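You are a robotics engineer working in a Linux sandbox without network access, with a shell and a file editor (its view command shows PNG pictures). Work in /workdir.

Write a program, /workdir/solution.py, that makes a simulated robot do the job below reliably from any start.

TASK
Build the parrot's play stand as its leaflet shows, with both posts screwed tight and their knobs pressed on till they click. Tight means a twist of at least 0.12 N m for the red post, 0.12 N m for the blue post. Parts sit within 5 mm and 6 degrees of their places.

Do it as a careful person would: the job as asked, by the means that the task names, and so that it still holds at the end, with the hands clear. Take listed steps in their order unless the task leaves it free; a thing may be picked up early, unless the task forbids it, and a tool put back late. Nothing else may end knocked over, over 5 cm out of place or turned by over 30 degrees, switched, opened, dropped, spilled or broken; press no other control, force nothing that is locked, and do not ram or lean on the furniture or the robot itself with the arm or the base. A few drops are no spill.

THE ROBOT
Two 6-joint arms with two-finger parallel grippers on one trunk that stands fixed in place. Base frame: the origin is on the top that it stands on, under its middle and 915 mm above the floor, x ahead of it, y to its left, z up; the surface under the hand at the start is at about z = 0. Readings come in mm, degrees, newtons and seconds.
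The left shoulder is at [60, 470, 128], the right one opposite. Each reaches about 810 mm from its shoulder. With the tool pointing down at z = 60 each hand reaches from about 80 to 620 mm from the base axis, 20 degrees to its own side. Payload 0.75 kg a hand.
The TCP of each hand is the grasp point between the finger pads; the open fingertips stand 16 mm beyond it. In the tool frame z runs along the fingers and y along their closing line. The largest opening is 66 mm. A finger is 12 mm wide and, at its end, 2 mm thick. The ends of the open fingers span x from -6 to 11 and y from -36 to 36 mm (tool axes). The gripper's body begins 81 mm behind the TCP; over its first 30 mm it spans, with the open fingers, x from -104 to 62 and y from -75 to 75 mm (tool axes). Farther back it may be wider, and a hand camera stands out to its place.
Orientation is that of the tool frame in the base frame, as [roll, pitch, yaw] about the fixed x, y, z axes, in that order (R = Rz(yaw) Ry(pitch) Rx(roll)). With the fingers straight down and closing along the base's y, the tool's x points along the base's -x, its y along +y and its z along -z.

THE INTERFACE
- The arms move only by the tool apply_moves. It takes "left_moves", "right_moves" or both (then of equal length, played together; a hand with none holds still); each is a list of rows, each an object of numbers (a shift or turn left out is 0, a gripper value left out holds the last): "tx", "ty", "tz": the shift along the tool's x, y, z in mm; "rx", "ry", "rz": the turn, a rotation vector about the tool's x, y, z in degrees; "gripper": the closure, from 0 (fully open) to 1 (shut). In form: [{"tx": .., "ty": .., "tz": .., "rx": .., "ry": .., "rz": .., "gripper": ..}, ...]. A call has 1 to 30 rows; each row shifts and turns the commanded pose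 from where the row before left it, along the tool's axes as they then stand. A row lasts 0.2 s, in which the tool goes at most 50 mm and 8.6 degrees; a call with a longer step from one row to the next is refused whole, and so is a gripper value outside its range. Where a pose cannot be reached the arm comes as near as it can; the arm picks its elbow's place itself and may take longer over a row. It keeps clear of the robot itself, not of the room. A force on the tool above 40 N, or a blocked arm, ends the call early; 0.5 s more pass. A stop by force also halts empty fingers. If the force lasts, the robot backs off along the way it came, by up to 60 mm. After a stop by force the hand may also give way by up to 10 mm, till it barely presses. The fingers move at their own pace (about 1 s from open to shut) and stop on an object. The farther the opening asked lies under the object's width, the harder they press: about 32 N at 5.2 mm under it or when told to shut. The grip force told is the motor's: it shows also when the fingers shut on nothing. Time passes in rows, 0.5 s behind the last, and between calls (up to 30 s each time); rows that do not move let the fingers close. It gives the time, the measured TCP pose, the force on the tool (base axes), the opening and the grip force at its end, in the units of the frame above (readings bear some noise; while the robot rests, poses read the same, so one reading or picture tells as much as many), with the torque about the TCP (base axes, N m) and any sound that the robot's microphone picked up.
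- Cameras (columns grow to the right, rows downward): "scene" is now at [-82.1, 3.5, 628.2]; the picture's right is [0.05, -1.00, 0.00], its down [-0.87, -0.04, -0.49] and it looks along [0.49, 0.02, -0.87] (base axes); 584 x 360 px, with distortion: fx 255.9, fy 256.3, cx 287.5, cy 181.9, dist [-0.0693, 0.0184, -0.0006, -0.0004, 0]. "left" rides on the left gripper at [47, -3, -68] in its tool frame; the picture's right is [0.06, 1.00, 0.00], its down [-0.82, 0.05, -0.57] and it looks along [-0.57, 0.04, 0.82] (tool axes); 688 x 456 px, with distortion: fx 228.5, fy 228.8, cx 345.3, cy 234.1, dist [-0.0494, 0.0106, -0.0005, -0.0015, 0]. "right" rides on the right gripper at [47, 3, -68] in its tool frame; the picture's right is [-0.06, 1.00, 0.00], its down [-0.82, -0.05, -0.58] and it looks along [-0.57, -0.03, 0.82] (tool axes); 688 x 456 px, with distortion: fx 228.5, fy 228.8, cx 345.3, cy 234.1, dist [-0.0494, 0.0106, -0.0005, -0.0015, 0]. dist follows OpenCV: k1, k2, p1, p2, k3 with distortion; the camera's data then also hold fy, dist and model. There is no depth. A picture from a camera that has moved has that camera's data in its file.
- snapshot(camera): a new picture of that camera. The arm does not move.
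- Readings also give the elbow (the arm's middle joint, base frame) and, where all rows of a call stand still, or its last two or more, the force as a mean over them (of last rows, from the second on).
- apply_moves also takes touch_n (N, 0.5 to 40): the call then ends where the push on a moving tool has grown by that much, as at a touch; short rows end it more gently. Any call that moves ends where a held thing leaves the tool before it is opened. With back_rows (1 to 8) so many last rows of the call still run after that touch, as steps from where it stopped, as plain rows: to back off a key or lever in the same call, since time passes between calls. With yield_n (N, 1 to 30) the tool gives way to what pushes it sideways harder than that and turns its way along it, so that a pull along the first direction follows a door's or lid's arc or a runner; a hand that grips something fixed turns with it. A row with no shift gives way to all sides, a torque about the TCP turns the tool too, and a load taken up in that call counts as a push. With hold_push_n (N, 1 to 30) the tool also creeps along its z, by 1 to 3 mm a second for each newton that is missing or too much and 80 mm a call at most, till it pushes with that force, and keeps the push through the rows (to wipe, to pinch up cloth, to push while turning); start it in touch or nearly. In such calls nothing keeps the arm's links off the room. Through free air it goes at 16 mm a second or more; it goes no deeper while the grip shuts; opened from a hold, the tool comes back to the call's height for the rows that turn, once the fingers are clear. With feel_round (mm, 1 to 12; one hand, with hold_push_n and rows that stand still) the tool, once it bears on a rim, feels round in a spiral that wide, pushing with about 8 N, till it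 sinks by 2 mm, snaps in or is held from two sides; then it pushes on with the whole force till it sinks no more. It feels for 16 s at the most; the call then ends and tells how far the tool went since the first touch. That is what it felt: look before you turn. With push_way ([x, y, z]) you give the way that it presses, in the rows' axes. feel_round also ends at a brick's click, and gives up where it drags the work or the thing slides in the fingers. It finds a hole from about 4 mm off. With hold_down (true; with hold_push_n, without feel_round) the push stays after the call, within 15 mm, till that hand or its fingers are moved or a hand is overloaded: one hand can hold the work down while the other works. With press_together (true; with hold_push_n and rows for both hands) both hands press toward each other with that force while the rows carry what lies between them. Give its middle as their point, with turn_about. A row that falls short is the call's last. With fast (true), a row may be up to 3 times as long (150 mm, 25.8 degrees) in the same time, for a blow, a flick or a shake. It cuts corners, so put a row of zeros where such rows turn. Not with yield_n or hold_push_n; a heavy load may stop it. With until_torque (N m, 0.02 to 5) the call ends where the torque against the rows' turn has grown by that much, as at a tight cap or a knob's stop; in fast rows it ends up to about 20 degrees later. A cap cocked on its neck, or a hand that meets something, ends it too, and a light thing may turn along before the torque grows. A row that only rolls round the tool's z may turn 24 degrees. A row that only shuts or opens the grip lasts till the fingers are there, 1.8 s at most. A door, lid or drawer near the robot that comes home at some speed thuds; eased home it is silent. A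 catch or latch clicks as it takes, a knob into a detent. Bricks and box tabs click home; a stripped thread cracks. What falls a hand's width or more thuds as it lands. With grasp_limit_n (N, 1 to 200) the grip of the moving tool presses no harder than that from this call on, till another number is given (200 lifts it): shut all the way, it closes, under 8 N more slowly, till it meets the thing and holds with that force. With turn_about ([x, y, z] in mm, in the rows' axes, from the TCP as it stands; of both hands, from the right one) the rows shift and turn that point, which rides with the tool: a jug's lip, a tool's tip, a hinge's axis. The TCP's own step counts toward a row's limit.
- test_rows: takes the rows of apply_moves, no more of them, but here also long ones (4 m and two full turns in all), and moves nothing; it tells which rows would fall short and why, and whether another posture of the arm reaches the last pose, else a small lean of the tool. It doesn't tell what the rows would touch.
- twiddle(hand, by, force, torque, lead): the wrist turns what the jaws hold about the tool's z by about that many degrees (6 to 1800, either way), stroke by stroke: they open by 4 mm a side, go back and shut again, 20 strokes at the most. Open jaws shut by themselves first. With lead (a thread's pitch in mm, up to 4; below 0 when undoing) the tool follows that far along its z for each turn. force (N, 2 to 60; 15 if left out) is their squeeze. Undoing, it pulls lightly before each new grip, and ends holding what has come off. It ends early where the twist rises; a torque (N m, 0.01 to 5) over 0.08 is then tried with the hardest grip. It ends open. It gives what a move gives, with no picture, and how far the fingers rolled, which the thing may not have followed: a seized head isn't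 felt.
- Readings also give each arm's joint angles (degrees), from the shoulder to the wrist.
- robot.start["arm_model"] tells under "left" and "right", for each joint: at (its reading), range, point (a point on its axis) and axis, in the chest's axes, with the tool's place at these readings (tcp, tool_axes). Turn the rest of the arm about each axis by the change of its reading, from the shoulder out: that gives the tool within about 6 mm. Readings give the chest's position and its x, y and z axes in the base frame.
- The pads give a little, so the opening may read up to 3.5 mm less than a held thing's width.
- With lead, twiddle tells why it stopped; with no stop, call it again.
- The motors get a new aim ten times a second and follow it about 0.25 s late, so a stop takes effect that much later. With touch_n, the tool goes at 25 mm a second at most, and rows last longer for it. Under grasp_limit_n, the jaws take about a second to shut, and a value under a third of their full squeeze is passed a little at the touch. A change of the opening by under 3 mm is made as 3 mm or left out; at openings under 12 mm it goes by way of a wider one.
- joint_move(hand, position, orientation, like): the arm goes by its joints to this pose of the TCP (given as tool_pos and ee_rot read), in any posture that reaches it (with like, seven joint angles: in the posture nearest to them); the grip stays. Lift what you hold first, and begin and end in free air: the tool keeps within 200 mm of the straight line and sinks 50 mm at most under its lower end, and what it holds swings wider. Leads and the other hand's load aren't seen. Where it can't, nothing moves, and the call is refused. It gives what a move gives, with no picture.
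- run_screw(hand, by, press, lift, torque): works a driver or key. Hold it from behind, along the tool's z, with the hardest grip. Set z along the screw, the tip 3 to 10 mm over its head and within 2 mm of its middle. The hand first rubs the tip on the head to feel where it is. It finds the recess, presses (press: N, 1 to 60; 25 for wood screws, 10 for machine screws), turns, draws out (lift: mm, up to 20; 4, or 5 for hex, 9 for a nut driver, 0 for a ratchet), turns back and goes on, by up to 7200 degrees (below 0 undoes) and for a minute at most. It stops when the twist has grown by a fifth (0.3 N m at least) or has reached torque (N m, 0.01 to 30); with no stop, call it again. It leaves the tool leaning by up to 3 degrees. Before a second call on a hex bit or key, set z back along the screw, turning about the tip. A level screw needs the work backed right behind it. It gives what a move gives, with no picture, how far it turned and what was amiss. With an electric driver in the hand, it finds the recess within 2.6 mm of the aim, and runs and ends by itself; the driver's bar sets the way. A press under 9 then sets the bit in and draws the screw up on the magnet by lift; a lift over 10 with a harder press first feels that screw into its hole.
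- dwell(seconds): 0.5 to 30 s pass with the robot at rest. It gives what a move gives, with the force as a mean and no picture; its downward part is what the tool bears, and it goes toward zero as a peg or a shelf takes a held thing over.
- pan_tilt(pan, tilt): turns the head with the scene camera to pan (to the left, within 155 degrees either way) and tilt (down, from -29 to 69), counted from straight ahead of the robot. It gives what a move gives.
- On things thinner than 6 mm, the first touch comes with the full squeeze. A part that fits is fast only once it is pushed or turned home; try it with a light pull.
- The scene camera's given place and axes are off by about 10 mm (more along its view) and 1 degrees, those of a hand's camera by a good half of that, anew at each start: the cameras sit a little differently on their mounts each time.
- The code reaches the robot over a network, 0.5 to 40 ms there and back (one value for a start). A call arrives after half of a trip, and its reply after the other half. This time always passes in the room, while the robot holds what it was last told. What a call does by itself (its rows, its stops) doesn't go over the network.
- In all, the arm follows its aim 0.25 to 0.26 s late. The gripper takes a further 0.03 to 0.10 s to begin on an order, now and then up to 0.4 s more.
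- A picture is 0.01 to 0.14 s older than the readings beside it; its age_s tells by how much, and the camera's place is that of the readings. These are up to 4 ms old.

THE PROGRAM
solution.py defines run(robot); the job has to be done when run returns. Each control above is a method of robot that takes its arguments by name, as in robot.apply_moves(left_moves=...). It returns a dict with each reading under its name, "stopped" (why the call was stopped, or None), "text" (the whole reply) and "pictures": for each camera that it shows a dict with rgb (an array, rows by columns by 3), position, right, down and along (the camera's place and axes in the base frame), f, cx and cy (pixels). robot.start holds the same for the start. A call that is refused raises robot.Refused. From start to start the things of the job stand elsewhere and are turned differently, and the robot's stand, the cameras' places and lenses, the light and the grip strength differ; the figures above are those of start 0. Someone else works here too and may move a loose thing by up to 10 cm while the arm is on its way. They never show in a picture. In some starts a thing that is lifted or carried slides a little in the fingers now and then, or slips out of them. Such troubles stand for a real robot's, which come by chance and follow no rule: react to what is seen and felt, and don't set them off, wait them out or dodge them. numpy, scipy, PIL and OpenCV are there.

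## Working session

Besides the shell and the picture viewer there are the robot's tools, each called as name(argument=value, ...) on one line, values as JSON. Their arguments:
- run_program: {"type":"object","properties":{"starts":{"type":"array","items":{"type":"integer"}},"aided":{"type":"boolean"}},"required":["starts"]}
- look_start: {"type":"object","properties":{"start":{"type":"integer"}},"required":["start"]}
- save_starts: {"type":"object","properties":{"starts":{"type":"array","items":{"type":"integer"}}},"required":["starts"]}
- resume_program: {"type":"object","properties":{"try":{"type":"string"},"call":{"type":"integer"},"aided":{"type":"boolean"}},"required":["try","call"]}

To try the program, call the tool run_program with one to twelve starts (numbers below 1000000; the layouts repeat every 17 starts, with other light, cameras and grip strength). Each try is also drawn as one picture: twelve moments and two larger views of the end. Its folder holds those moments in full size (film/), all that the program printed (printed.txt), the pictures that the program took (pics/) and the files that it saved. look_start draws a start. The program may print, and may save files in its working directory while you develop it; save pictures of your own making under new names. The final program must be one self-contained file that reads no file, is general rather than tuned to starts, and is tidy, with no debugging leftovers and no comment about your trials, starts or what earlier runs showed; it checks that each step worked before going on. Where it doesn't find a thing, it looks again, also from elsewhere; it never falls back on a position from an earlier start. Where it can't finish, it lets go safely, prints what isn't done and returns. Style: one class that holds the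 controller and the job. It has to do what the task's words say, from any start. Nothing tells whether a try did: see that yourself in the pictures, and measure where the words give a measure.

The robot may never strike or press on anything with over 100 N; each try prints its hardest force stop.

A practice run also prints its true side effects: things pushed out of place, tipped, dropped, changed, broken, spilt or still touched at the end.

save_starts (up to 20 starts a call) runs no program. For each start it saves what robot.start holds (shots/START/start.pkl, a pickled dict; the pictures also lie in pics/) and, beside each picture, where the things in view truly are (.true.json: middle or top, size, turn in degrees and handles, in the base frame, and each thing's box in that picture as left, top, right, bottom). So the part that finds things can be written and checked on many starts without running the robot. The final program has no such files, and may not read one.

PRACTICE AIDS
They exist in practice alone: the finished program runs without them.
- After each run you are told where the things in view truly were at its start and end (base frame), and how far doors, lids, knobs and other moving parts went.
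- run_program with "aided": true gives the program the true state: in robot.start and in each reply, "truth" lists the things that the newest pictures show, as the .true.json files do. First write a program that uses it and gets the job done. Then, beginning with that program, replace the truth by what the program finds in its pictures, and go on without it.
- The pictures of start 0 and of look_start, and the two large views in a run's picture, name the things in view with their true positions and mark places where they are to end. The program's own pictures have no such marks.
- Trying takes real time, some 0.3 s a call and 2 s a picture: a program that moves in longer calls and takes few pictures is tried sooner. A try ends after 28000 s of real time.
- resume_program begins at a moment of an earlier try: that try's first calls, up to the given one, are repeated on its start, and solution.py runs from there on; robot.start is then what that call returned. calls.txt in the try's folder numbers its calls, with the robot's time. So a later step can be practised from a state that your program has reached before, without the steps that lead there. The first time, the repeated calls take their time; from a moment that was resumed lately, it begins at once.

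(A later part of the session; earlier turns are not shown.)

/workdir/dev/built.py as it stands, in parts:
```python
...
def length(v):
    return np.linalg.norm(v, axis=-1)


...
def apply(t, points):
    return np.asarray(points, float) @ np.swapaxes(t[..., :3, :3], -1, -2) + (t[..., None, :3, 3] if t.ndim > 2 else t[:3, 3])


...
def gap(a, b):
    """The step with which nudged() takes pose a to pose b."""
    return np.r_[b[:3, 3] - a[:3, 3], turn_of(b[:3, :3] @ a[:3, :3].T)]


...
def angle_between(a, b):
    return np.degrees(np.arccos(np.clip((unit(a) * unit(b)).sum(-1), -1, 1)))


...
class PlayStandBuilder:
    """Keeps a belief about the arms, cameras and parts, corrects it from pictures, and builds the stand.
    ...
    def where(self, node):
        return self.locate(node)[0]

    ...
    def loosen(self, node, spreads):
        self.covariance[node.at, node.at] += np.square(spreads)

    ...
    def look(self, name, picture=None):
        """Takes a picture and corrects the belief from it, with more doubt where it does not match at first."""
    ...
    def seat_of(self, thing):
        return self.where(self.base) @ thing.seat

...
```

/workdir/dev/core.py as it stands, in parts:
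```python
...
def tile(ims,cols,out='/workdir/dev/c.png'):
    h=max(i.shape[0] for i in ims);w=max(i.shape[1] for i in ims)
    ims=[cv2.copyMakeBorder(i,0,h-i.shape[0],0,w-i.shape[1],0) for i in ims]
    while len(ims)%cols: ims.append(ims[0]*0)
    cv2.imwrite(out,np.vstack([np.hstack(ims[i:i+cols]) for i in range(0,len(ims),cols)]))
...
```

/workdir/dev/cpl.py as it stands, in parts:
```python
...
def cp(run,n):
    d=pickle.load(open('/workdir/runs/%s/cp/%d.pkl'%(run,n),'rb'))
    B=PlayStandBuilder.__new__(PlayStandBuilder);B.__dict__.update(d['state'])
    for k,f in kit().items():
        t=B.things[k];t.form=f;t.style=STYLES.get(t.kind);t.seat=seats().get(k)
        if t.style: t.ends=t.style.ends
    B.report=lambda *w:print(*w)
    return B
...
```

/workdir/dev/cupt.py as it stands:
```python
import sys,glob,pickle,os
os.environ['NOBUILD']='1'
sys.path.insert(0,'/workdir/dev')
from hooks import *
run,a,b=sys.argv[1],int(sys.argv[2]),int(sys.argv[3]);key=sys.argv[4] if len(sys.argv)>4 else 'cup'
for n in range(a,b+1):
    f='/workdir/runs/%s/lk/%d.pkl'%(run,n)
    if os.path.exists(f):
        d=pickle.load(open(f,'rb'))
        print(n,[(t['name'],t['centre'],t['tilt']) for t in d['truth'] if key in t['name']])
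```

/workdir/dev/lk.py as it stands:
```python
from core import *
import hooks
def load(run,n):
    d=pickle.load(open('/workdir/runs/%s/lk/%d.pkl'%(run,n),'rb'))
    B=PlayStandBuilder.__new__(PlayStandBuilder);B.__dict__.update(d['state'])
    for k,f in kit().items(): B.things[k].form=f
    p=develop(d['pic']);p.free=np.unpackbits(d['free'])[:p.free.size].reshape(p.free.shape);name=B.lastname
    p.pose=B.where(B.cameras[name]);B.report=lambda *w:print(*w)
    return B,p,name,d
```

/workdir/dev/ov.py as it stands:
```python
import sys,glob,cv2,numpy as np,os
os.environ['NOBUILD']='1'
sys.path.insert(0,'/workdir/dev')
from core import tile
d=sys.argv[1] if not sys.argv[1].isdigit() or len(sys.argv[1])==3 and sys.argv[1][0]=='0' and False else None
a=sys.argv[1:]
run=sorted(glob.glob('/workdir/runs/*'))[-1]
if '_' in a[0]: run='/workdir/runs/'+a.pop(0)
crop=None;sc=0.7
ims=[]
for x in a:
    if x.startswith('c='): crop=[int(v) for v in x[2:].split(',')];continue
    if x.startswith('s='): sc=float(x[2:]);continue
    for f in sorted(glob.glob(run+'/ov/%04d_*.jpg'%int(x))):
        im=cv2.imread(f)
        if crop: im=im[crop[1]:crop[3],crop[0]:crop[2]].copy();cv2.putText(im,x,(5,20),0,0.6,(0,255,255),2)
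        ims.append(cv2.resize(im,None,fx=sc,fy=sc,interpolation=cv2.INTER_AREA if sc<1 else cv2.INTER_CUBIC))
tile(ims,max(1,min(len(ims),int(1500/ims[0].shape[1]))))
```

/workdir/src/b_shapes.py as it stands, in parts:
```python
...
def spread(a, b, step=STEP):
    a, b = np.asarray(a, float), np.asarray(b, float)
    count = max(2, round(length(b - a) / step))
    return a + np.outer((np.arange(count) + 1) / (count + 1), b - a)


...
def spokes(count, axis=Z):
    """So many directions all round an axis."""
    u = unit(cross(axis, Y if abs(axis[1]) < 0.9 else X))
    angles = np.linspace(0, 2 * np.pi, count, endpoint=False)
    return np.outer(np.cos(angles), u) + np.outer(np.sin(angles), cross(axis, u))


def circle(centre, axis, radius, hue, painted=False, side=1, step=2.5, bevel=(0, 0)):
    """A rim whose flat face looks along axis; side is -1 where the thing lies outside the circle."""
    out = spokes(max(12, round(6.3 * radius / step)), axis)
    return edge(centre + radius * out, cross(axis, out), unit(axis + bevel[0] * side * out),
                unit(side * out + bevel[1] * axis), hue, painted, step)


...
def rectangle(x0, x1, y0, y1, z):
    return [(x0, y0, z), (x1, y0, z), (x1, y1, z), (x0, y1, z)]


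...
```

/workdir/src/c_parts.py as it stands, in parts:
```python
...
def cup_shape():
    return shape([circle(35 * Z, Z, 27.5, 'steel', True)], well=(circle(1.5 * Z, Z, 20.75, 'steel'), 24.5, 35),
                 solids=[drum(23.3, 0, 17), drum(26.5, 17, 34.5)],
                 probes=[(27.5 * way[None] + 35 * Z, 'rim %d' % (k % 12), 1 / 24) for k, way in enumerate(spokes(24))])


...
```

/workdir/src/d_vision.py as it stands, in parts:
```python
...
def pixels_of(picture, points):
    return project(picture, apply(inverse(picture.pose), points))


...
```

```bash
cd /workdir/dev; cat > cupfit3.py <<'EOF'
from cupfit import *
from multiprocessing import Pool
V=[(27.5,35,20.75,1.5),(27.1,35,20.75,1.5),(27.1,34.5,20.75,1.5),(26.8,34.5,20.75,1.5),(27.1,34.5,20.5,1.5)]
def one(c):
    run,n,name=c;o=[]
    for r,z,r2,z2 in V:
        B,p,cam,d=load(run,n);t=B.things[name]
        tr=min([u for u in d['truth'] if 'cup' in u['name']],key=lambda u:length(np.array(u['centre'])-B.where(t)[:3,3]))
        t.form.edges=circle(z*Z,Z,r,'steel',True);t.form.well=(circle(z2*Z,Z,r2,'steel'),24.5,35)
        B.loosen(t,(1,1,1.5,4,4,0));PlayStandBuilder.look(B,cam,p)
        g=gap(B.seat_of(t),B.where(t));o.append((g[2],angle_between(B.where(t)[:3,2],B.where(B.base)[:3,2]),length(g[:2]),t.share))
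    return tr['tilt'],np.array(o)
R=Pool(4).map(one,cases)
for c,(tilt,o) in zip(cases,R):
    if tilt: print(c,tilt,' | '.join('%.1f %.1f %.1f %.2f'%tuple(x) for x in o))
F=np.array([o for t,o in R if not t]);print(np.c_[F.mean(0),F.std(0),F.max(0),F.min(0)].round(2))
EOF
export OMP_NUM_THREADS=1; nproc; time python3 cupfit3.py
```

```text
1
('043_start21', 836, 'cup 2') 12 3.0 11.2 1.0 0.82 | 3.5 10.9 1.3 0.73 | 3.9 11.2 1.5 0.70 | 4.3 11.0 1.7 0.68 | 3.5 10.8 1.0 0.71
('050_start55', 720, 'cup 2') 7 0.4 6.1 1.8 0.89 | 1.3 6.1 2.3 0.83 | 2.1 6.4 2.6 0.85 | 2.8 6.4 3.1 0.79 | 1.8 6.2 2.3 0.83
('050_start60', 818, 'cup 1') 7 -0.6 6.5 2.3 0.80 | 1.4 6.2 2.7 0.85 | 2.2 6.4 2.8 0.87 | 3.2 6.2 3.1 0.87 | 1.3 6.5 2.7 0.78
[[-1.55  0.62  1.04  0.81  0.94  0.31  0.65  0.08  0.09  1.44  3.52  0.97 -3.95  0.11  0.02  0.63]
 [-0.15  0.61  1.2   0.82  0.83  0.34  0.61  0.06  1.26  1.29  2.71  0.99 -2.45  0.08  0.02  0.66]
 [ 0.55  0.68  1.31  0.81  0.82  0.32  0.61  0.06  1.84  1.37  2.78  0.99 -1.72  0.11  0.24  0.66]
 [ 1.39  0.77  1.49  0.8   0.83  0.34  0.71  0.07  2.72  1.52  3.37  0.97 -0.37  0.22  0.11  0.66]
 [-0.32  0.6   1.15  0.79  0.88  0.34  0.63  0.07  1.42  1.55  2.79  0.99 -2.34  0.04  0.15  0.64]]
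real	0m52.168s
user	1m41.710s
sys	0m0.953s
```

```bash
cd /workdir; awk '$1>=205 && $1<=240' runs/050_start53/out.txt | cut -c1-190; python3 dev/ov.py 050_start53 s=0.7 217 218 219 220 221 222 223 224 225 226 227
```

```text
 205   295   look left [ 0.04 -0.13  0.05 -0.03 -0.01 -0.03] bb:94/322 rp:91/95 yr:75/36
 207   297   look right [ 0.36 -0.23 -0.06 -0.02 -0.01  0.09] bb:97/35 rp:96/105 yr:86/36
 208   297   look left [ 0.05 -0.07  0.22 -0.    0.02 -0.04] bb:94/262 rp:84/96 yr:75/38
 210   300   look right [ 0.43 -0.17 -0.16 -0.02 -0.08  0.07] bb:93/82 rp:81/85 yr:62/36
 211   300   look left [ 0.26  0.13  0.23 -0.03 -0.02  0.07] bb:91/207 rp:82/98 bp:87/35 yr:80/38
 213   303   look right [-0.54 -0.24 -0.86 -0.09  0.05  0.05] bb:97/70 rp:93/59 yr:35/36
 214   303   look left [-0.17  0.12 -0.12  0.04  0.03  0.04] bb:87/180 rp:95/104 bp:94/49 yr:77/37
 214   303 rim [ 0.56  1.49  0.56  1.49  0.19 -0.23 -3.14] -3.14
 217   307   look right [ 0.41 -0.35  0.37  0.02 -0.05 -0.1 ] bb:96/95 rp:98/90 yr:73/49
 218   307   look left [-0.04 -0.14  0.01 -0.01 -0.    0.  ] bb:76/221 rp:94/104 bp:80/47 yr:83/50
 218   307 left at [ 0.39  1.44 -0.22 -0.56  0.15  0.24] 0.83 50.96
 218   307 CHECKPOINT DONE yellow ring real 603
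 219   307   look scene [ 0.03 -0.08  0.02  0.    0.    0.  ] bb:87/159 rp:86/41 bp:93/43
 219   307 scene bb:87/159 rp:86/41 bp:93/43 rk:100/16 bk:100/16 yr:64/19 gr:100/31 pp:96/98 s1:82/23 s2:88/61 r1:84/12 r2:56/11 r3:47/14 r4:78/12 c1:92/30 c2:75/30
 219   307 way green ring 6.86 right [-6.34  0.   17.63]
 222   317    TRUTH treat cup [208. 163.  29.] -78.0 23
 223   319   look right [-0.42 -0.44  0.21  0.05 -0.01  0.05] 
 223   319 at hand 0.74 66.11
 223   319   miss [ 5.69 -1.02  5.69 -0.69  0.77  0.14  8.99] 5.78
 225   320   look right [ 0.29 -0.32 -0.6   0.01 -0.01 -0.02] 
 225   320   miss [ 6.96 -2.08  7.01 -1.39  1.3   2.85  5.68] 7.26
 226   320    TRUTH treat cup [207. 154.  30.] -116.0 80
 227   322   look right [-0.31 -0.26 -0.87 -0.03  0.12 -0.05] 
 227   322   miss [-4.39  0.74 -4.38  0.61 -0.49  0.35 -7.23] 4.45
 228   322    TRUTH treat cup [199. 146.  30.] -16.0 80
 229   323   look right [ 0.14  0.17  0.42  0.04 -0.02 -0.01] 
 229   323   miss [-0.1  -0.14 -0.08 -0.48 -0.8  -2.19 -0.7 ] 0.48
 230   323    TRUTH treat cup [197. 161.  30.] -42.0 76
 231   325   look right [-0.23  0.7   0.14  0.21 -0.05 -0.03] 
 231   325   miss [ 1.22 -0.87  1.22 -0.76 -0.08 -0.09 -0.63] 1.5
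 232   325    TRUTH treat cup [201. 165.  30.] -80.0 80
 232   327 gripped green ring 46.9 28.7
 234   328   look right [-0.   -0.01 -0.    0.    0.   -0.  ] gr:81/48 c1:5/28
 234   328 in hand [-0.87 -0.37 -0.43  0.28  0.84 -0.52]
 237   337   look right [-0.03  0.4   0.23 -0.08 -0.    0.04] bp:87/54 gr:100/46
 237   337 slid [-0.5   0.29  0.27 -0.26 -1.4   0.29] 1.0 46.85
 237   337 CHECKPOINT hover real 661
 239   341   look right [ 0.02  0.11  0.    0.02  0.01 -0.01] bp:90/55 gr:100/45
 240   341   look left [ 0.28 -0.59 -0.42 -0.04  0.11 -0.01] bb:96/233 rp:81/55 bp:92/103
 240   341   aim [ 0.37  6.53  0.37  6.53 -0.58 -0.4  14.03] 6.54
```

View /workdir/dev/c.png

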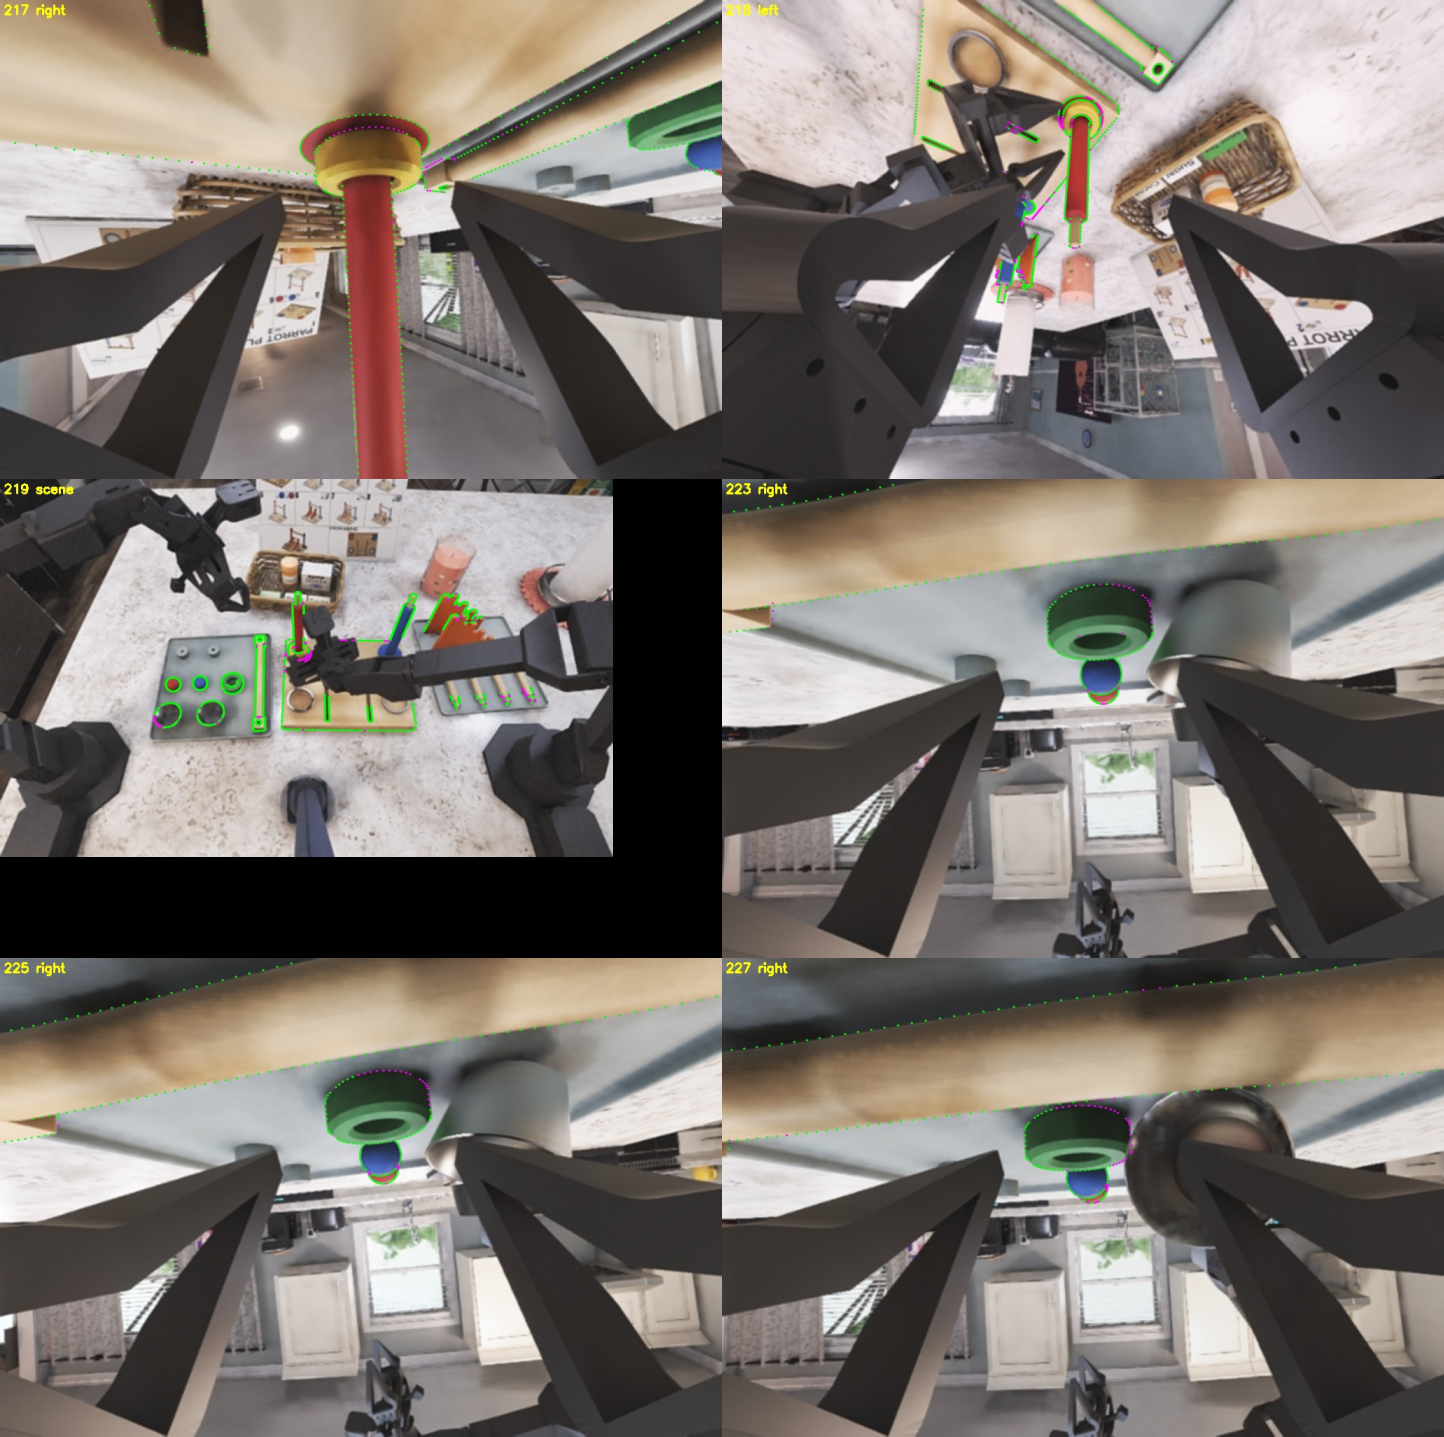

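```bash
cd /workdir; sed -i "s/circle(35 \* Z, Z, 27.5, 'steel', True)\], well/circle(35 * Z, Z, 27.1, 'steel', True)], well/" src/c_parts.py; python3 dev/build.py; sed -n 218,226p runs/050_start53/calls.txt | cut -c1-200; python3 dev/cupt.py 050_start53 1 232 | cut -c1-170 | uniq -f1; head -40 runs/050_start53/out.txt | grep -i "cup" | cut -c1-160; grep ERR runs/050_start53/out.txt | head -2; cat dev/cpl.py
```

```text
218 307.1 s snapshot
219 307.4 s snapshot
220 310.9 s apply_moves
221 316.9 s apply_moves
222 319.0 s apply_moves
223 319.0 s snapshot
224 320.3 s apply_moves
225 320.4 s snapshot
226 321.8 s apply_moves
7 [('treat cup', [168.0, 288.0, 22.0], 0), ('treat cup', [174.0, 199.0, 22.0], 0)]
223 [('treat cup', [168.0, 288.0, 22.0], 0), ('treat cup', [208.0, 163.0, 29.0], 23)]
225 [('treat cup', [168.0, 288.0, 22.0], 0), ('treat cup', [208.0, 163.0, 30.0], 25)]
227 [('treat cup', [168.0, 288.0, 22.0], 0), ('treat cup', [207.0, 154.0, 30.0], 79)]
229 [('treat cup', [168.0, 288.0, 22.0], 0), ('treat cup', [199.0, 146.0, 30.0], 80)]
231 [('treat cup', [168.0, 288.0, 22.0], 0), ('treat cup', [197.0, 161.0, 30.0], 76)]
   7    10   cand cup 1 left 0.55 [168. 192.   5.] 0.93 42
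   9    14   cand cup 2 left 0.96 [168. 284.   5.] 0.89 61
from core import *
import hooks
def cp(run,n):
    d=pickle.load(open('/workdir/runs/%s/cp/%d.pkl'%(run,n),'rb'))
    B=PlayStandBuilder.__new__(PlayStandBuilder);B.__dict__.update(d['state'])
    for k,f in kit().items():
        t=B.things[k];t.form=f;t.style=STYLES.get(t.kind);t.seat=seats().get(k)
        if t.style: t.ends=t.style.ends
    B.report=lambda *w:print(*w)
    return B
def why(B,arm,tools,opening):
    q=B.joints_to(arm,tools);spare=leeway(q-arm.errors[:6]).min(-1)
    for k in range(len(tools)):
        if np.isnan(q[k]).any(): print(k,'nan');continue
        c=B.clearances(arm,q[k],opening,alone=True).min(-2)
        print(k,q[k,0].round(),q[k,-1].round(),'spare %.0f'%spare[k],'step %.0f'%np.abs(np.diff(q[k],axis=0)).max(),[round(float(g.min()),1) for g in np.split(c,[TIPS,FINGERS],-1)])
```

```bash
cd /workdir; awk '$1>=300 && $1<=335' runs/050_start57/out.txt | cut -c1-170; python3 dev/ov.py 050_start57 s=0.7 308 309 310 311 312 313 314 315 316
```

```text
 301   407   look right [-0.04 -0.05 -0.04  0.03 -0.01  0.01] bb:100/301 gr:62/37 pp:96/138
 302   407   look left [-0.05  0.15  0.19 -0.02 -0.   -0.01] bb:92/372 rp:90/55 bp:83/43 yr:74/44 gr:83/30 pp:93/104
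 302   407 rim [ -0.    -0.52  -0.71  -0.82  -3.09   1.1  -10.34] -4.45
 304   409   look right [-0.04  0.02 -0.2   0.03  0.02 -0.01] bb:100/275 rp:71/20 pp:96/127
 305   409   look left [-0.    0.12  0.16 -0.02  0.01 -0.01] bb:92/372 rp:86/61 bp:82/30 yr:76/44 gr:86/30 pp:90/94
 305   409 rim [-0.31  0.08 -0.47  0.08  0.36 -0.2  -3.3 ] -2.6
 308   412   look right [-0.28 -0.12  0.    0.09 -0.01  0.08] bb:97/323 rp:97/53 gr:95/21 pp:97/149
 309   412   look left [ 0.16  0.09 -0.11 -0.01 -0.06  0.06] bb:92/372 rp:86/61 bp:94/39 yr:82/44 gr:82/30 pp:92/105
 309   412 left at [-0.21 -0.04 -0.12  0.21 -0.78  0.04] 0.98 149.47
 309   412 CHECKPOINT DONE perch real 810
 310   412   look scene [-0.1   0.23 -0.13 -0.01 -0.01 -0.01] bb:77/271 rp:82/28 bp:92/36 yr:52/24 gr:45/24 pp:79/78
 310   412 scene bb:77/271 rp:82/28 bp:92/36 rk:100/15 bk:100/16 yr:52/24 gr:45/24 pp:79/78 s1:83/61 s2:81/67 r1:87/41 r2:91/40 r3:90/40 r4:68/39 c1:74/30 c2:83/30
 310   412 way red knob 0.38 left [-0.73  0.   21.81]
 313   420   look left [ 0.09 -0.05 -0.62  0.01 -0.03  0.  ] 
 313   420 at hand 1.0 49.0
 313   420   miss [-0.54 -0.21 -0.47 -0.29 -0.16 -0.29  1.54] 0.58
 314   420    TEXT apply_moves stopped in row 6 (left hand): the force on the tool passed its limit at 53 N (the readings are from after the stop); the commanded pose is 
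 314   422 TROUBLE stopped in row 6 (left hand): the force on the tool passed its limit at 53 N (the readings are from after the stop); the commanded pose is now the meas
 314   422 CHECKPOINT trouble real 825
 321   433   look right [-0.63 -0.75 -0.02  0.04 -0.03  0.01] bb:89/391 rp:88/52 bp:92/48 yr:69/33 gr:53/47 pp:94/175
 325   440   look left [-0.09  0.11  0.3  -0.    0.02 -0.  ] bb:80/73
 326   440   look scene [ 0.04 -0.08  0.01  0.    0.    0.  ] bb:79/271 rp:91/35 bp:90/37 yr:54/24 gr:48/24 pp:86/109
 326   440 scene bb:79/271 rp:91/35 bp:90/37 rk:95/15 bk:100/16 yr:54/24 gr:48/24 pp:86/109 s1:85/61 s2:83/67 r1:84/41 r2:92/40 r3:89/40 r4:60/39 c1:79/30 c2:89/30
 326   440 way red knob 0.4 left [-0.73  0.   21.81]
 328   442   look left [-0.14 -0.81 -0.75  0.16 -0.06  0.02] 
 328   442 at hand 1.0 49.0
 328   442   miss [-0.87 -1.31 -0.75 -1.44  0.07  0.11 -1.27] 1.62
 330   444   look left [ 0.06 -0.01  0.12 -0.   -0.01 -0.01] 
 330   444   miss [-1.07 -3.13 -0.97 -3.23 -0.34 -0.56  2.63] 3.37
 332   446   look left [-0.16  0.26 -0.36 -0.   -0.    0.  ] 
 332   446   miss [-1.09 -3.31 -0.85 -3.56  0.44 -0.98  1.8 ] 3.66
 334   447   look left [-0.27 -1.05  0.58 -0.02  0.    0.01] 
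 334   447   miss [-1.31 -2.79 -1.04 -3.08  1.18 -1.15  1.47] 3.25
 335   448 gripped red knob 29.5 24.2
```

View /workdir/dev/c.png

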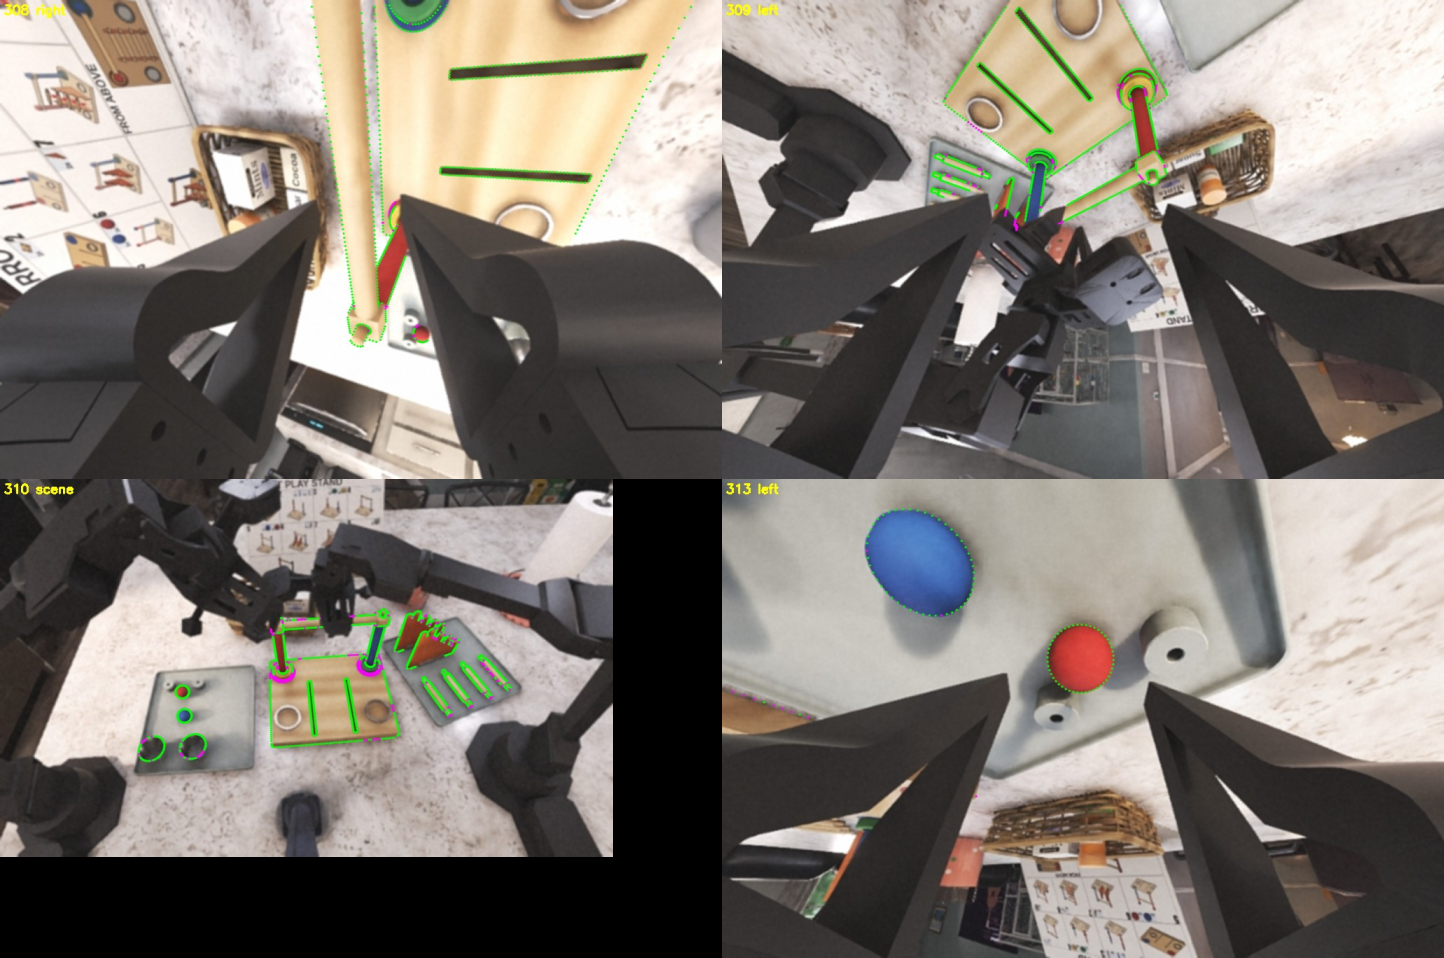

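```bash
cd /workdir; grep -n "way rung 1\|way rung 4\|way blue knob" runs/050_start57/out.txt | head; cat > dev/rack.py <<'EOF'
import sys,glob,pickle,os
os.environ['NOBUILD']='1'
sys.path.insert(0,'/workdir/dev')
from hooks import *
from lk import load
from cpl import cp
run=sys.argv[1]
n0=[int(l.split()[0]) for l in open('/workdir/runs/%s/out.txt'%run) if 'CHECKPOINT survey' in l][0]
B0=cp(run,n0)
ims=[]
for n in sys.argv[2:]:
    B,p,cam,d=load(run,int(n));PlayStandBuilder.look(B,cam,p)
    im=cv2.resize(np.asarray(d['pic']['rgb'])[...,::-1].copy(),None,fx=2,fy=2,interpolation=cv2.INTER_CUBIC)
    for k,t in B0.things.items():
        P=B0.where(t)
        if t.kind=='side': pts=np.vstack([spread(a,b,2) for z in (0,12) for R in [rectangle(-12,12,-50,50,z)] for a,b in zip(R,R[1:]+R[:1])])
        elif t.kind=='post': pts=np.vstack([12*spokes(30)+z*Z for z in (-3,14)])
        else: continue
        for u in pixels_of(p,apply(P,pts)): cv2.circle(im,tuple(np.rint(2*u+.5).astype(int)),1,(0,0,255),-1)
    ims.append(cv2.resize(im,None,fx=.54,fy=.54,interpolation=cv2.INTER_AREA))
tile(ims,2)
EOF
grep "at hand" runs/050_start57/out.txt | tail -9
```

```text
390: 387   504 way blue knob 0.02 right [-0.73  0.   21.81]
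543: 536   703 way rung 1 0.06 right [ 2.5  0.  10. ]
640: 622   806 way rung 4 0.11 right [ 2.5  0.  10. ]
 428   559 at hand 0.94 146.02
 472   629 at hand 0.93 145.36
 540   715 at hand 0.9 99.35
 567   745 at hand 0.89 99.27
 594   778 at hand 0.96 98.16
 624   813 at hand 0.97 98.29
 651   845 at hand 0.68 69.0
 677   880 at hand 0.81 69.0
 695   905 at hand 0.83 69.0
```

```bash
cd /workdir; python3 dev/rack.py 050_start57 313 540 567 624
```

```text
(no output)
```

View /workdir/dev/c.png

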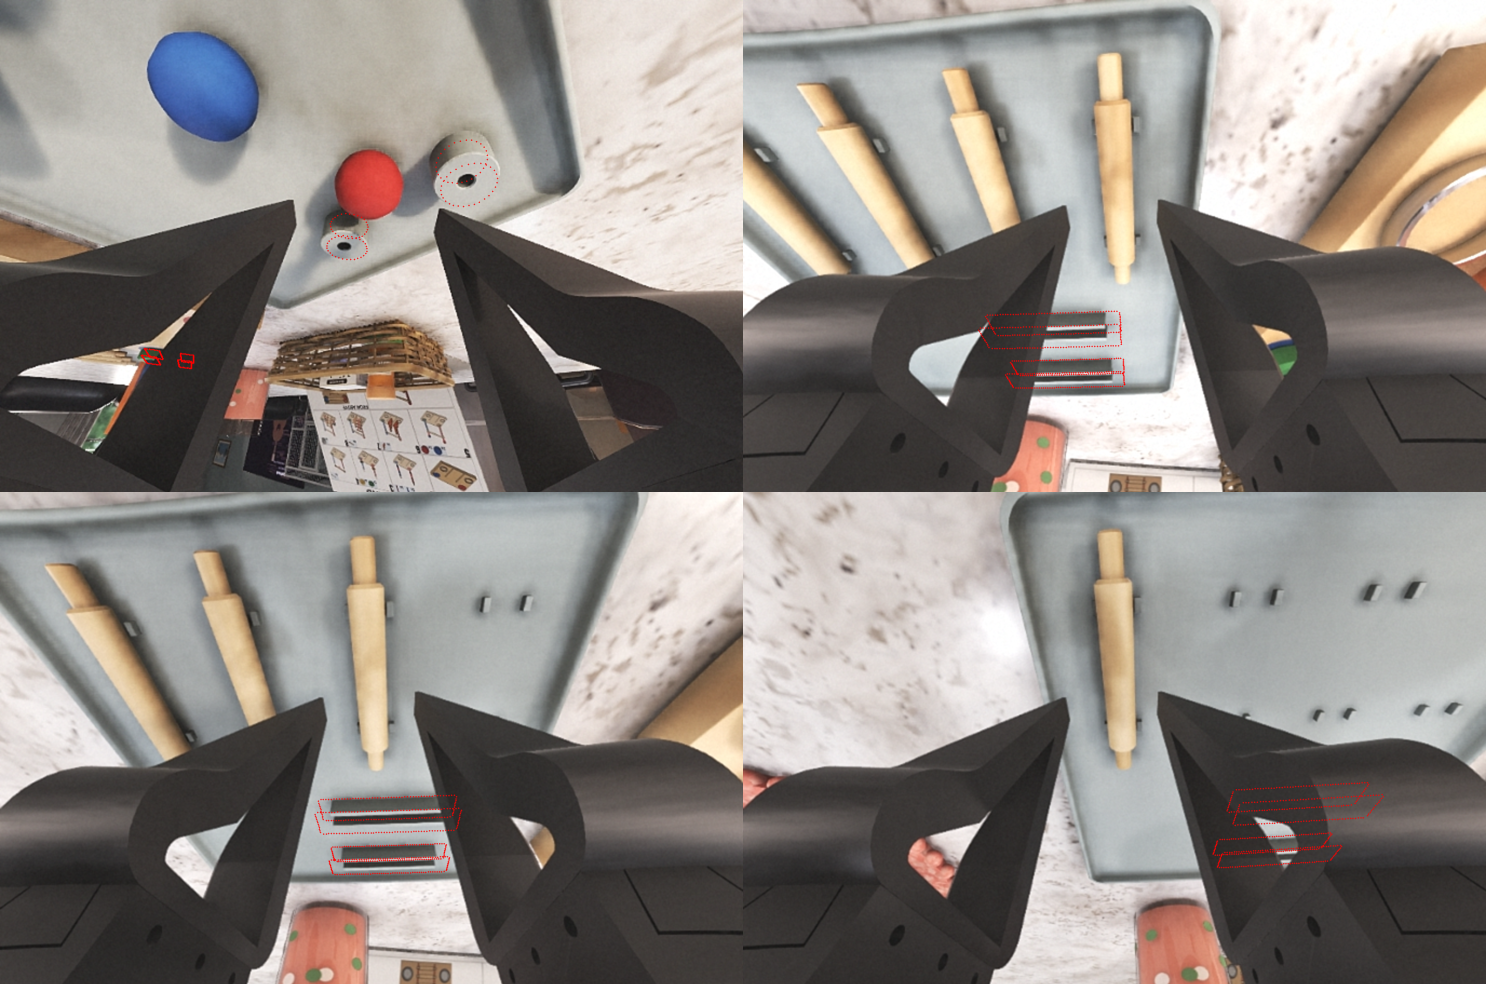

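```bash
cd /workdir; awk '$1>=262 && $1<=440' runs/050_start60/out.txt | grep -v " look " | cut -c1-150
```

```text
 262   381   aim [-0.38  1.66 -0.38  1.66 -0.15 -0.26  4.74] 1.7
 265   382   aim [-0.54  2.17 -0.54  2.17 -0.1  -0.03  6.07] 2.23
 268   384   aim [-1.25  1.12 -1.25  1.12 -0.62 -0.35  5.26] 1.68
 271   386   aim [-1.3   1.27 -1.3   1.27 -0.84 -0.35  5.62] 1.81
 274   388   aim [-1.46  1.07 -1.46  1.07 -0.94 -0.47  5.95] 1.81
 277   390 rim [ 0.28  1.25  0.28  1.25 -3.12 -0.96  2.08] 2.08
 280   395 rim [ 1.46  2.48  1.46  2.48 -3.32 -0.54  2.14] 2.14
 283   399 rim [ 1.51  2.19  1.51  2.19 -3.33  0.01  1.59] 1.59
 286   404 rim [ 1.23  2.16  1.23  2.16 -3.01  0.5   1.73] 1.73
 289   405   aim [ 1.86  3.99  1.86  3.99 -3.32  0.75  6.08] 4.41
 292   408   aim [-0.55  2.68 -0.55  2.68 -0.11 -0.31  5.49] 2.73
 295   409   aim [-0.66  2.39 -0.66  2.39 -0.23 -0.5   5.78] 2.48
 298   411   aim [-1.38  2.44 -1.38  2.44 -0.37 -0.52  6.01] 2.8
 301   413   aim [-2.    1.88 -2.    1.88 -1.84 -1.16  4.39] 2.75
 304   415   aim [-0.73  2.19 -0.73  2.19 -0.17 -0.06  3.87] 2.31
 307   417   aim [-1.19  2.19 -1.19  2.19 -0.34 -0.14  4.1 ] 2.49
 310   419   aim [-1.32  2.23 -1.32  2.23 -0.65 -0.44  5.02] 2.59
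 313   420 rim [-1.17  1.9  -1.17  1.9  -2.82 -1.2   1.77] 1.77
 316   425 rim [-0.2   2.17 -0.2   2.17 -3.56 -0.93  1.92] 1.92
 319   430 rim [-0.12  2.52 -0.12  2.52 -3.9  -0.09  1.68] 1.68
 322   434 rim [ 0.02  2.56  0.02  2.56 -4.33  0.14  1.98] 1.98
 325   436 TROUBLE the green ring has turned too far in the fingers
 325   436 CHECKPOINT trouble real 922
 331   450 slid [ 0.18 -0.01  0.01 -0.02  0.29 -0.04] 0.86 38.8
 331   450 CHECKPOINT hover real 945
 334   452   aim [-1.32  0.96 -1.32  0.96 -0.19  0.63 13.55] 1.63
 337   454   aim [ 0.32  0.36  0.32  0.36 -1.79  0.55  6.67] 0.49
 340   456   aim [-0.43  0.94 -0.43  0.94 -0.31  0.13  4.19] 1.04
 343   458 rim [ 0.88 -0.32  0.88 -0.32 -1.92  0.32 -2.97] -2.97
 343   458   aim [ 3.59  6.    3.59  6.   -2.    0.35 28.03] 6.99
 346   460   aim [-0.35  0.47 -0.35  0.47 -0.37 -0.03  2.77] 0.59
 349   462 rim [ 0.5  -0.6   0.5  -0.6  -1.25 -0.25  1.04] 1.04
 352   466 rim [ 0.53 -0.42  0.53 -0.42  0.02  2.27  0.57] 0.57
 355   471 rim [ 1.6  -0.15  1.6  -0.15  0.92  3.01 -1.35] -1.35
 358   476 rim [-2.36  2.42 -2.36  2.42  5.4   9.57 -9.39] -9.39
 370   488 rim [-0.06  0.13 -0.06  0.13 -0.42 -0.05  6.96] 6.96
 371   488    TEXT apply_moves stopped in row 9 (right hand): the force on the tool passed its limit at 40 N (the readings are from after the stop); t
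 372   494 TROUBLE stopped in row 9 (right hand): the force on the tool passed its limit at 40 N (the readings are from after the stop); the commanded
 372   494 CHECKPOINT trouble real 1064
 379   512 slid [ 1.34  0.27  2.02 -0.4  -2.09  1.05] 0.59 41.0
 380   512   miss [ 2.76 -0.32  2.76 -0.32  2.12 -0.4   5.59] 2.78
 382   514   miss [-0.28 -0.6  -0.28 -0.6  -0.06 -0.27 -1.31] 0.67
 384   517    TRUTH green chew ring [191. -88.  34.] -134.0 0
 388   519 scene bb:85/220 rp:69/38 bp:89/49 rk:100/13 bk:100/13 yr:61/21 gr:100/28 pp:88/82 s1:84/68 s2:81/63 r1:91/31 r2:78/35 r3:85/33 r4:80/35 c1:
 388   519 way green ring 4.63 right [-6.34  0.   17.63]
 392   535 at hand 0.76 59.54
 392   535   miss [ 0.85 -1.91  0.96 -1.88  0.01  0.03  0.84] 2.11
 394   537   miss [-0.65 -0.68 -0.64 -0.67 -0.53  0.05 -0.79] 0.94
 395   539 gripped green ring 45.5 29.0
 397   541 in hand [-1.5  -0.1   0.41 -0.06  0.28  0.14]
 399   545 slid [-0.22 -0.02 -0.03  0.24 -0.82 -0.33] 0.98 46.28
 399   545 CHECKPOINT hover real 1143
 402   549   aim [ 3.01  6.71  3.01  6.71 -0.53 -0.07 15.18] 7.36
 405   551   aim [ 0.86 -0.17  0.86 -0.17  0.27 -0.29  4.37] 0.87
 408   553 rim [-0.69  0.24 -0.69  0.24 -0.82  0.49 -4.93] -4.93
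 408   553   aim [ 1.83  5.88  1.83  5.88 -0.89  0.52 26.07] 6.16
 411   555   aim [ 0.17  1.5   0.17  1.5  -0.42  0.3   3.29] 1.51
 414   557   aim [-1.12 -0.63 -1.12 -0.63 -0.97  0.29  4.13] 1.28
 417   559 rim [ 0.52  5.11  0.52  5.11 -2.04  0.24 -2.92] -2.92
 429   572 rim [ 4.58 -5.28  4.58 -5.28  1.48  0.63 -3.03] -3.03
 433   576 left at [ 2.61 -4.28 -1.11  0.75  1.12 -0.07] 0.69 28.04
 433   576 TROUBLE the green ring has not stayed in its place
 433   576 CHECKPOINT trouble real 1223
 439   590 CHECKPOINT DONE green ring real 1241
 440   590 scene bb:81/239 rp:76/41 bp:81/30 rk:100/13 bk:100/13 yr:57/21 gr:51/21 pp:85/82 s1:83/68 s2:68/54 r1:91/35 r2:88/35 r3:74/36 r4:80/35 c1:7
 440   590 way perch 1.98 right [ 2.5   3.37 17.34]
```

```bash
cd /workdir; awk '$1>=246 && $1<=262' runs/050_start60/out.txt | cut -c1-150;  awk '$1>=358 && $1<=371' runs/050_start60/out.txt | cut -c1-150; python3 dev/ov.py 050_start60 s=0.7 309 310 357 358 369 370
```

```text
 246   369   look right [-0.17 -0.32  0.18 -0.12 -0.01  0.05] bp:91/62 gr:97/45
 247   369   look left [ 0.64 -5.14 -0.05  0.18 -0.05 -0.01] bb:60/233 rp:86/69 bp:89/99 r1:32/59
 247   369   aim [-3.    7.05 -3.    7.05  0.13  5.35  6.26] 7.66
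 249   371   look right [ 0.14  0.26  0.19  0.04 -0.03  0.04] bp:7/57 gr:97/38
 250   371   look left [ 0.24 -2.45  1.51  0.11  0.02  0.04] bb:56/233 rp:85/69 bp:88/99 r1:38/60
 250   371   aim [-0.86  3.17 -0.86  3.17  0.49 -0.1   4.55] 3.29
 252   373   look right [-0.41 -0.18 -0.26 -0.02  0.   -0.02] bp:1/57 gr:100/38
 253   373   look left [ 0.73 -0.32  0.09  0.03 -0.04  0.02] bb:57/233 rp:85/69 bp:89/90 gr:39/23 r1:39/60
 253   373 rim [ 1.43  0.97  1.43  0.97 -2.59 -3.45 -7.06] -7.06
 253   373   aim [ 3.63  6.16  3.63  6.16 -2.66 -3.42 23.94] 7.14
 255   376   look right [-0.04  0.18 -0.06 -0.02 -0.03  0.  ] bp:0/60 gr:100/38
 256   376   look left [ 0.67 -0.15  0.51 -0.14 -0.05  0.  ] bb:56/232 rp:85/68 bp:87/81 r1:37/60
 256   376   aim [-0.61  2.46 -0.61  2.46  1.02  4.36  8.8 ] 2.53
 258   378   look right [0.11 0.04 0.25 0.03 0.   0.04] bp:0/57 gr:95/41
 259   378   look left [ 0.18 -0.32  0.13  0.14  0.01 -0.09] bb:62/233 rp:86/67 bp:85/82 r1:32/60
 259   378   aim [ 0.96  1.71  0.96  1.71 -0.61 -6.47  2.54] 1.96
 261   381   look right [-0.02 -0.02 -0.29 -0.04  0.02 -0.01] bp:0/65 gr:97/40
 262   381   look left [-0.1  -0.25  0.21  0.    0.   -0.07] bb:57/233 rp:86/67 bp:89/80 r1:38/60
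 262   381   aim [-0.38  1.66 -0.38  1.66 -0.15 -0.26  4.74] 1.7
 358   476   look left [ 0.01  0.16 -0.    0.01 -0.   -0.  ] bb:57/233 rp:84/75 bp:85/65 r1:18/58
 358   476 rim [-2.36  2.42 -2.36  2.42  5.4   9.57 -9.39] -9.39
 360   479   look right [ 0.24 -0.19 -0.19 -0.04 -0.01 -0.05] bp:85/90 gr:86/29
 361   479   look left [-0.26 -0.05  0.11  0.01  0.04 -0.04] bb:57/233 rp:82/75 bp:58/61 s1:0/20
 363   482   look right [-1.23  0.94 -0.44 -0.2   0.14  0.18] bp:64/116 gr:62/29
 364   482   look left [-0.4   0.64 -0.01 -0.    0.01  0.01] bb:68/165 rp:83/73 bp:68/59 s1:38/37
 366   485   look right [ 0.13  0.08 -0.11  0.02 -0.06 -0.08] bb:66/95 bp:41/85 gr:64/28 r1:34/27
 367   485   look left [-0.2   0.46 -0.01  0.05  0.04  0.  ] bb:49/74 rp:83/73 bp:73/72
 369   488   look right [-0.14  0.28  0.02 -0.12 -0.03  0.05] bb:36/38 bp:64/65 gr:41/29
 370   488   look left [-0.04  0.2   0.14 -0.04  0.    0.01] bb:14/53 rp:86/74 bp:75/84 gr:48/26 s1:26/27
 370   488 rim [-0.06  0.13 -0.06  0.13 -0.42 -0.05  6.96] 6.96
 371   488    TEXT apply_moves stopped in row 9 (right hand): the force on the tool passed its limit at 40 N (the readings are from after the stop); t
```

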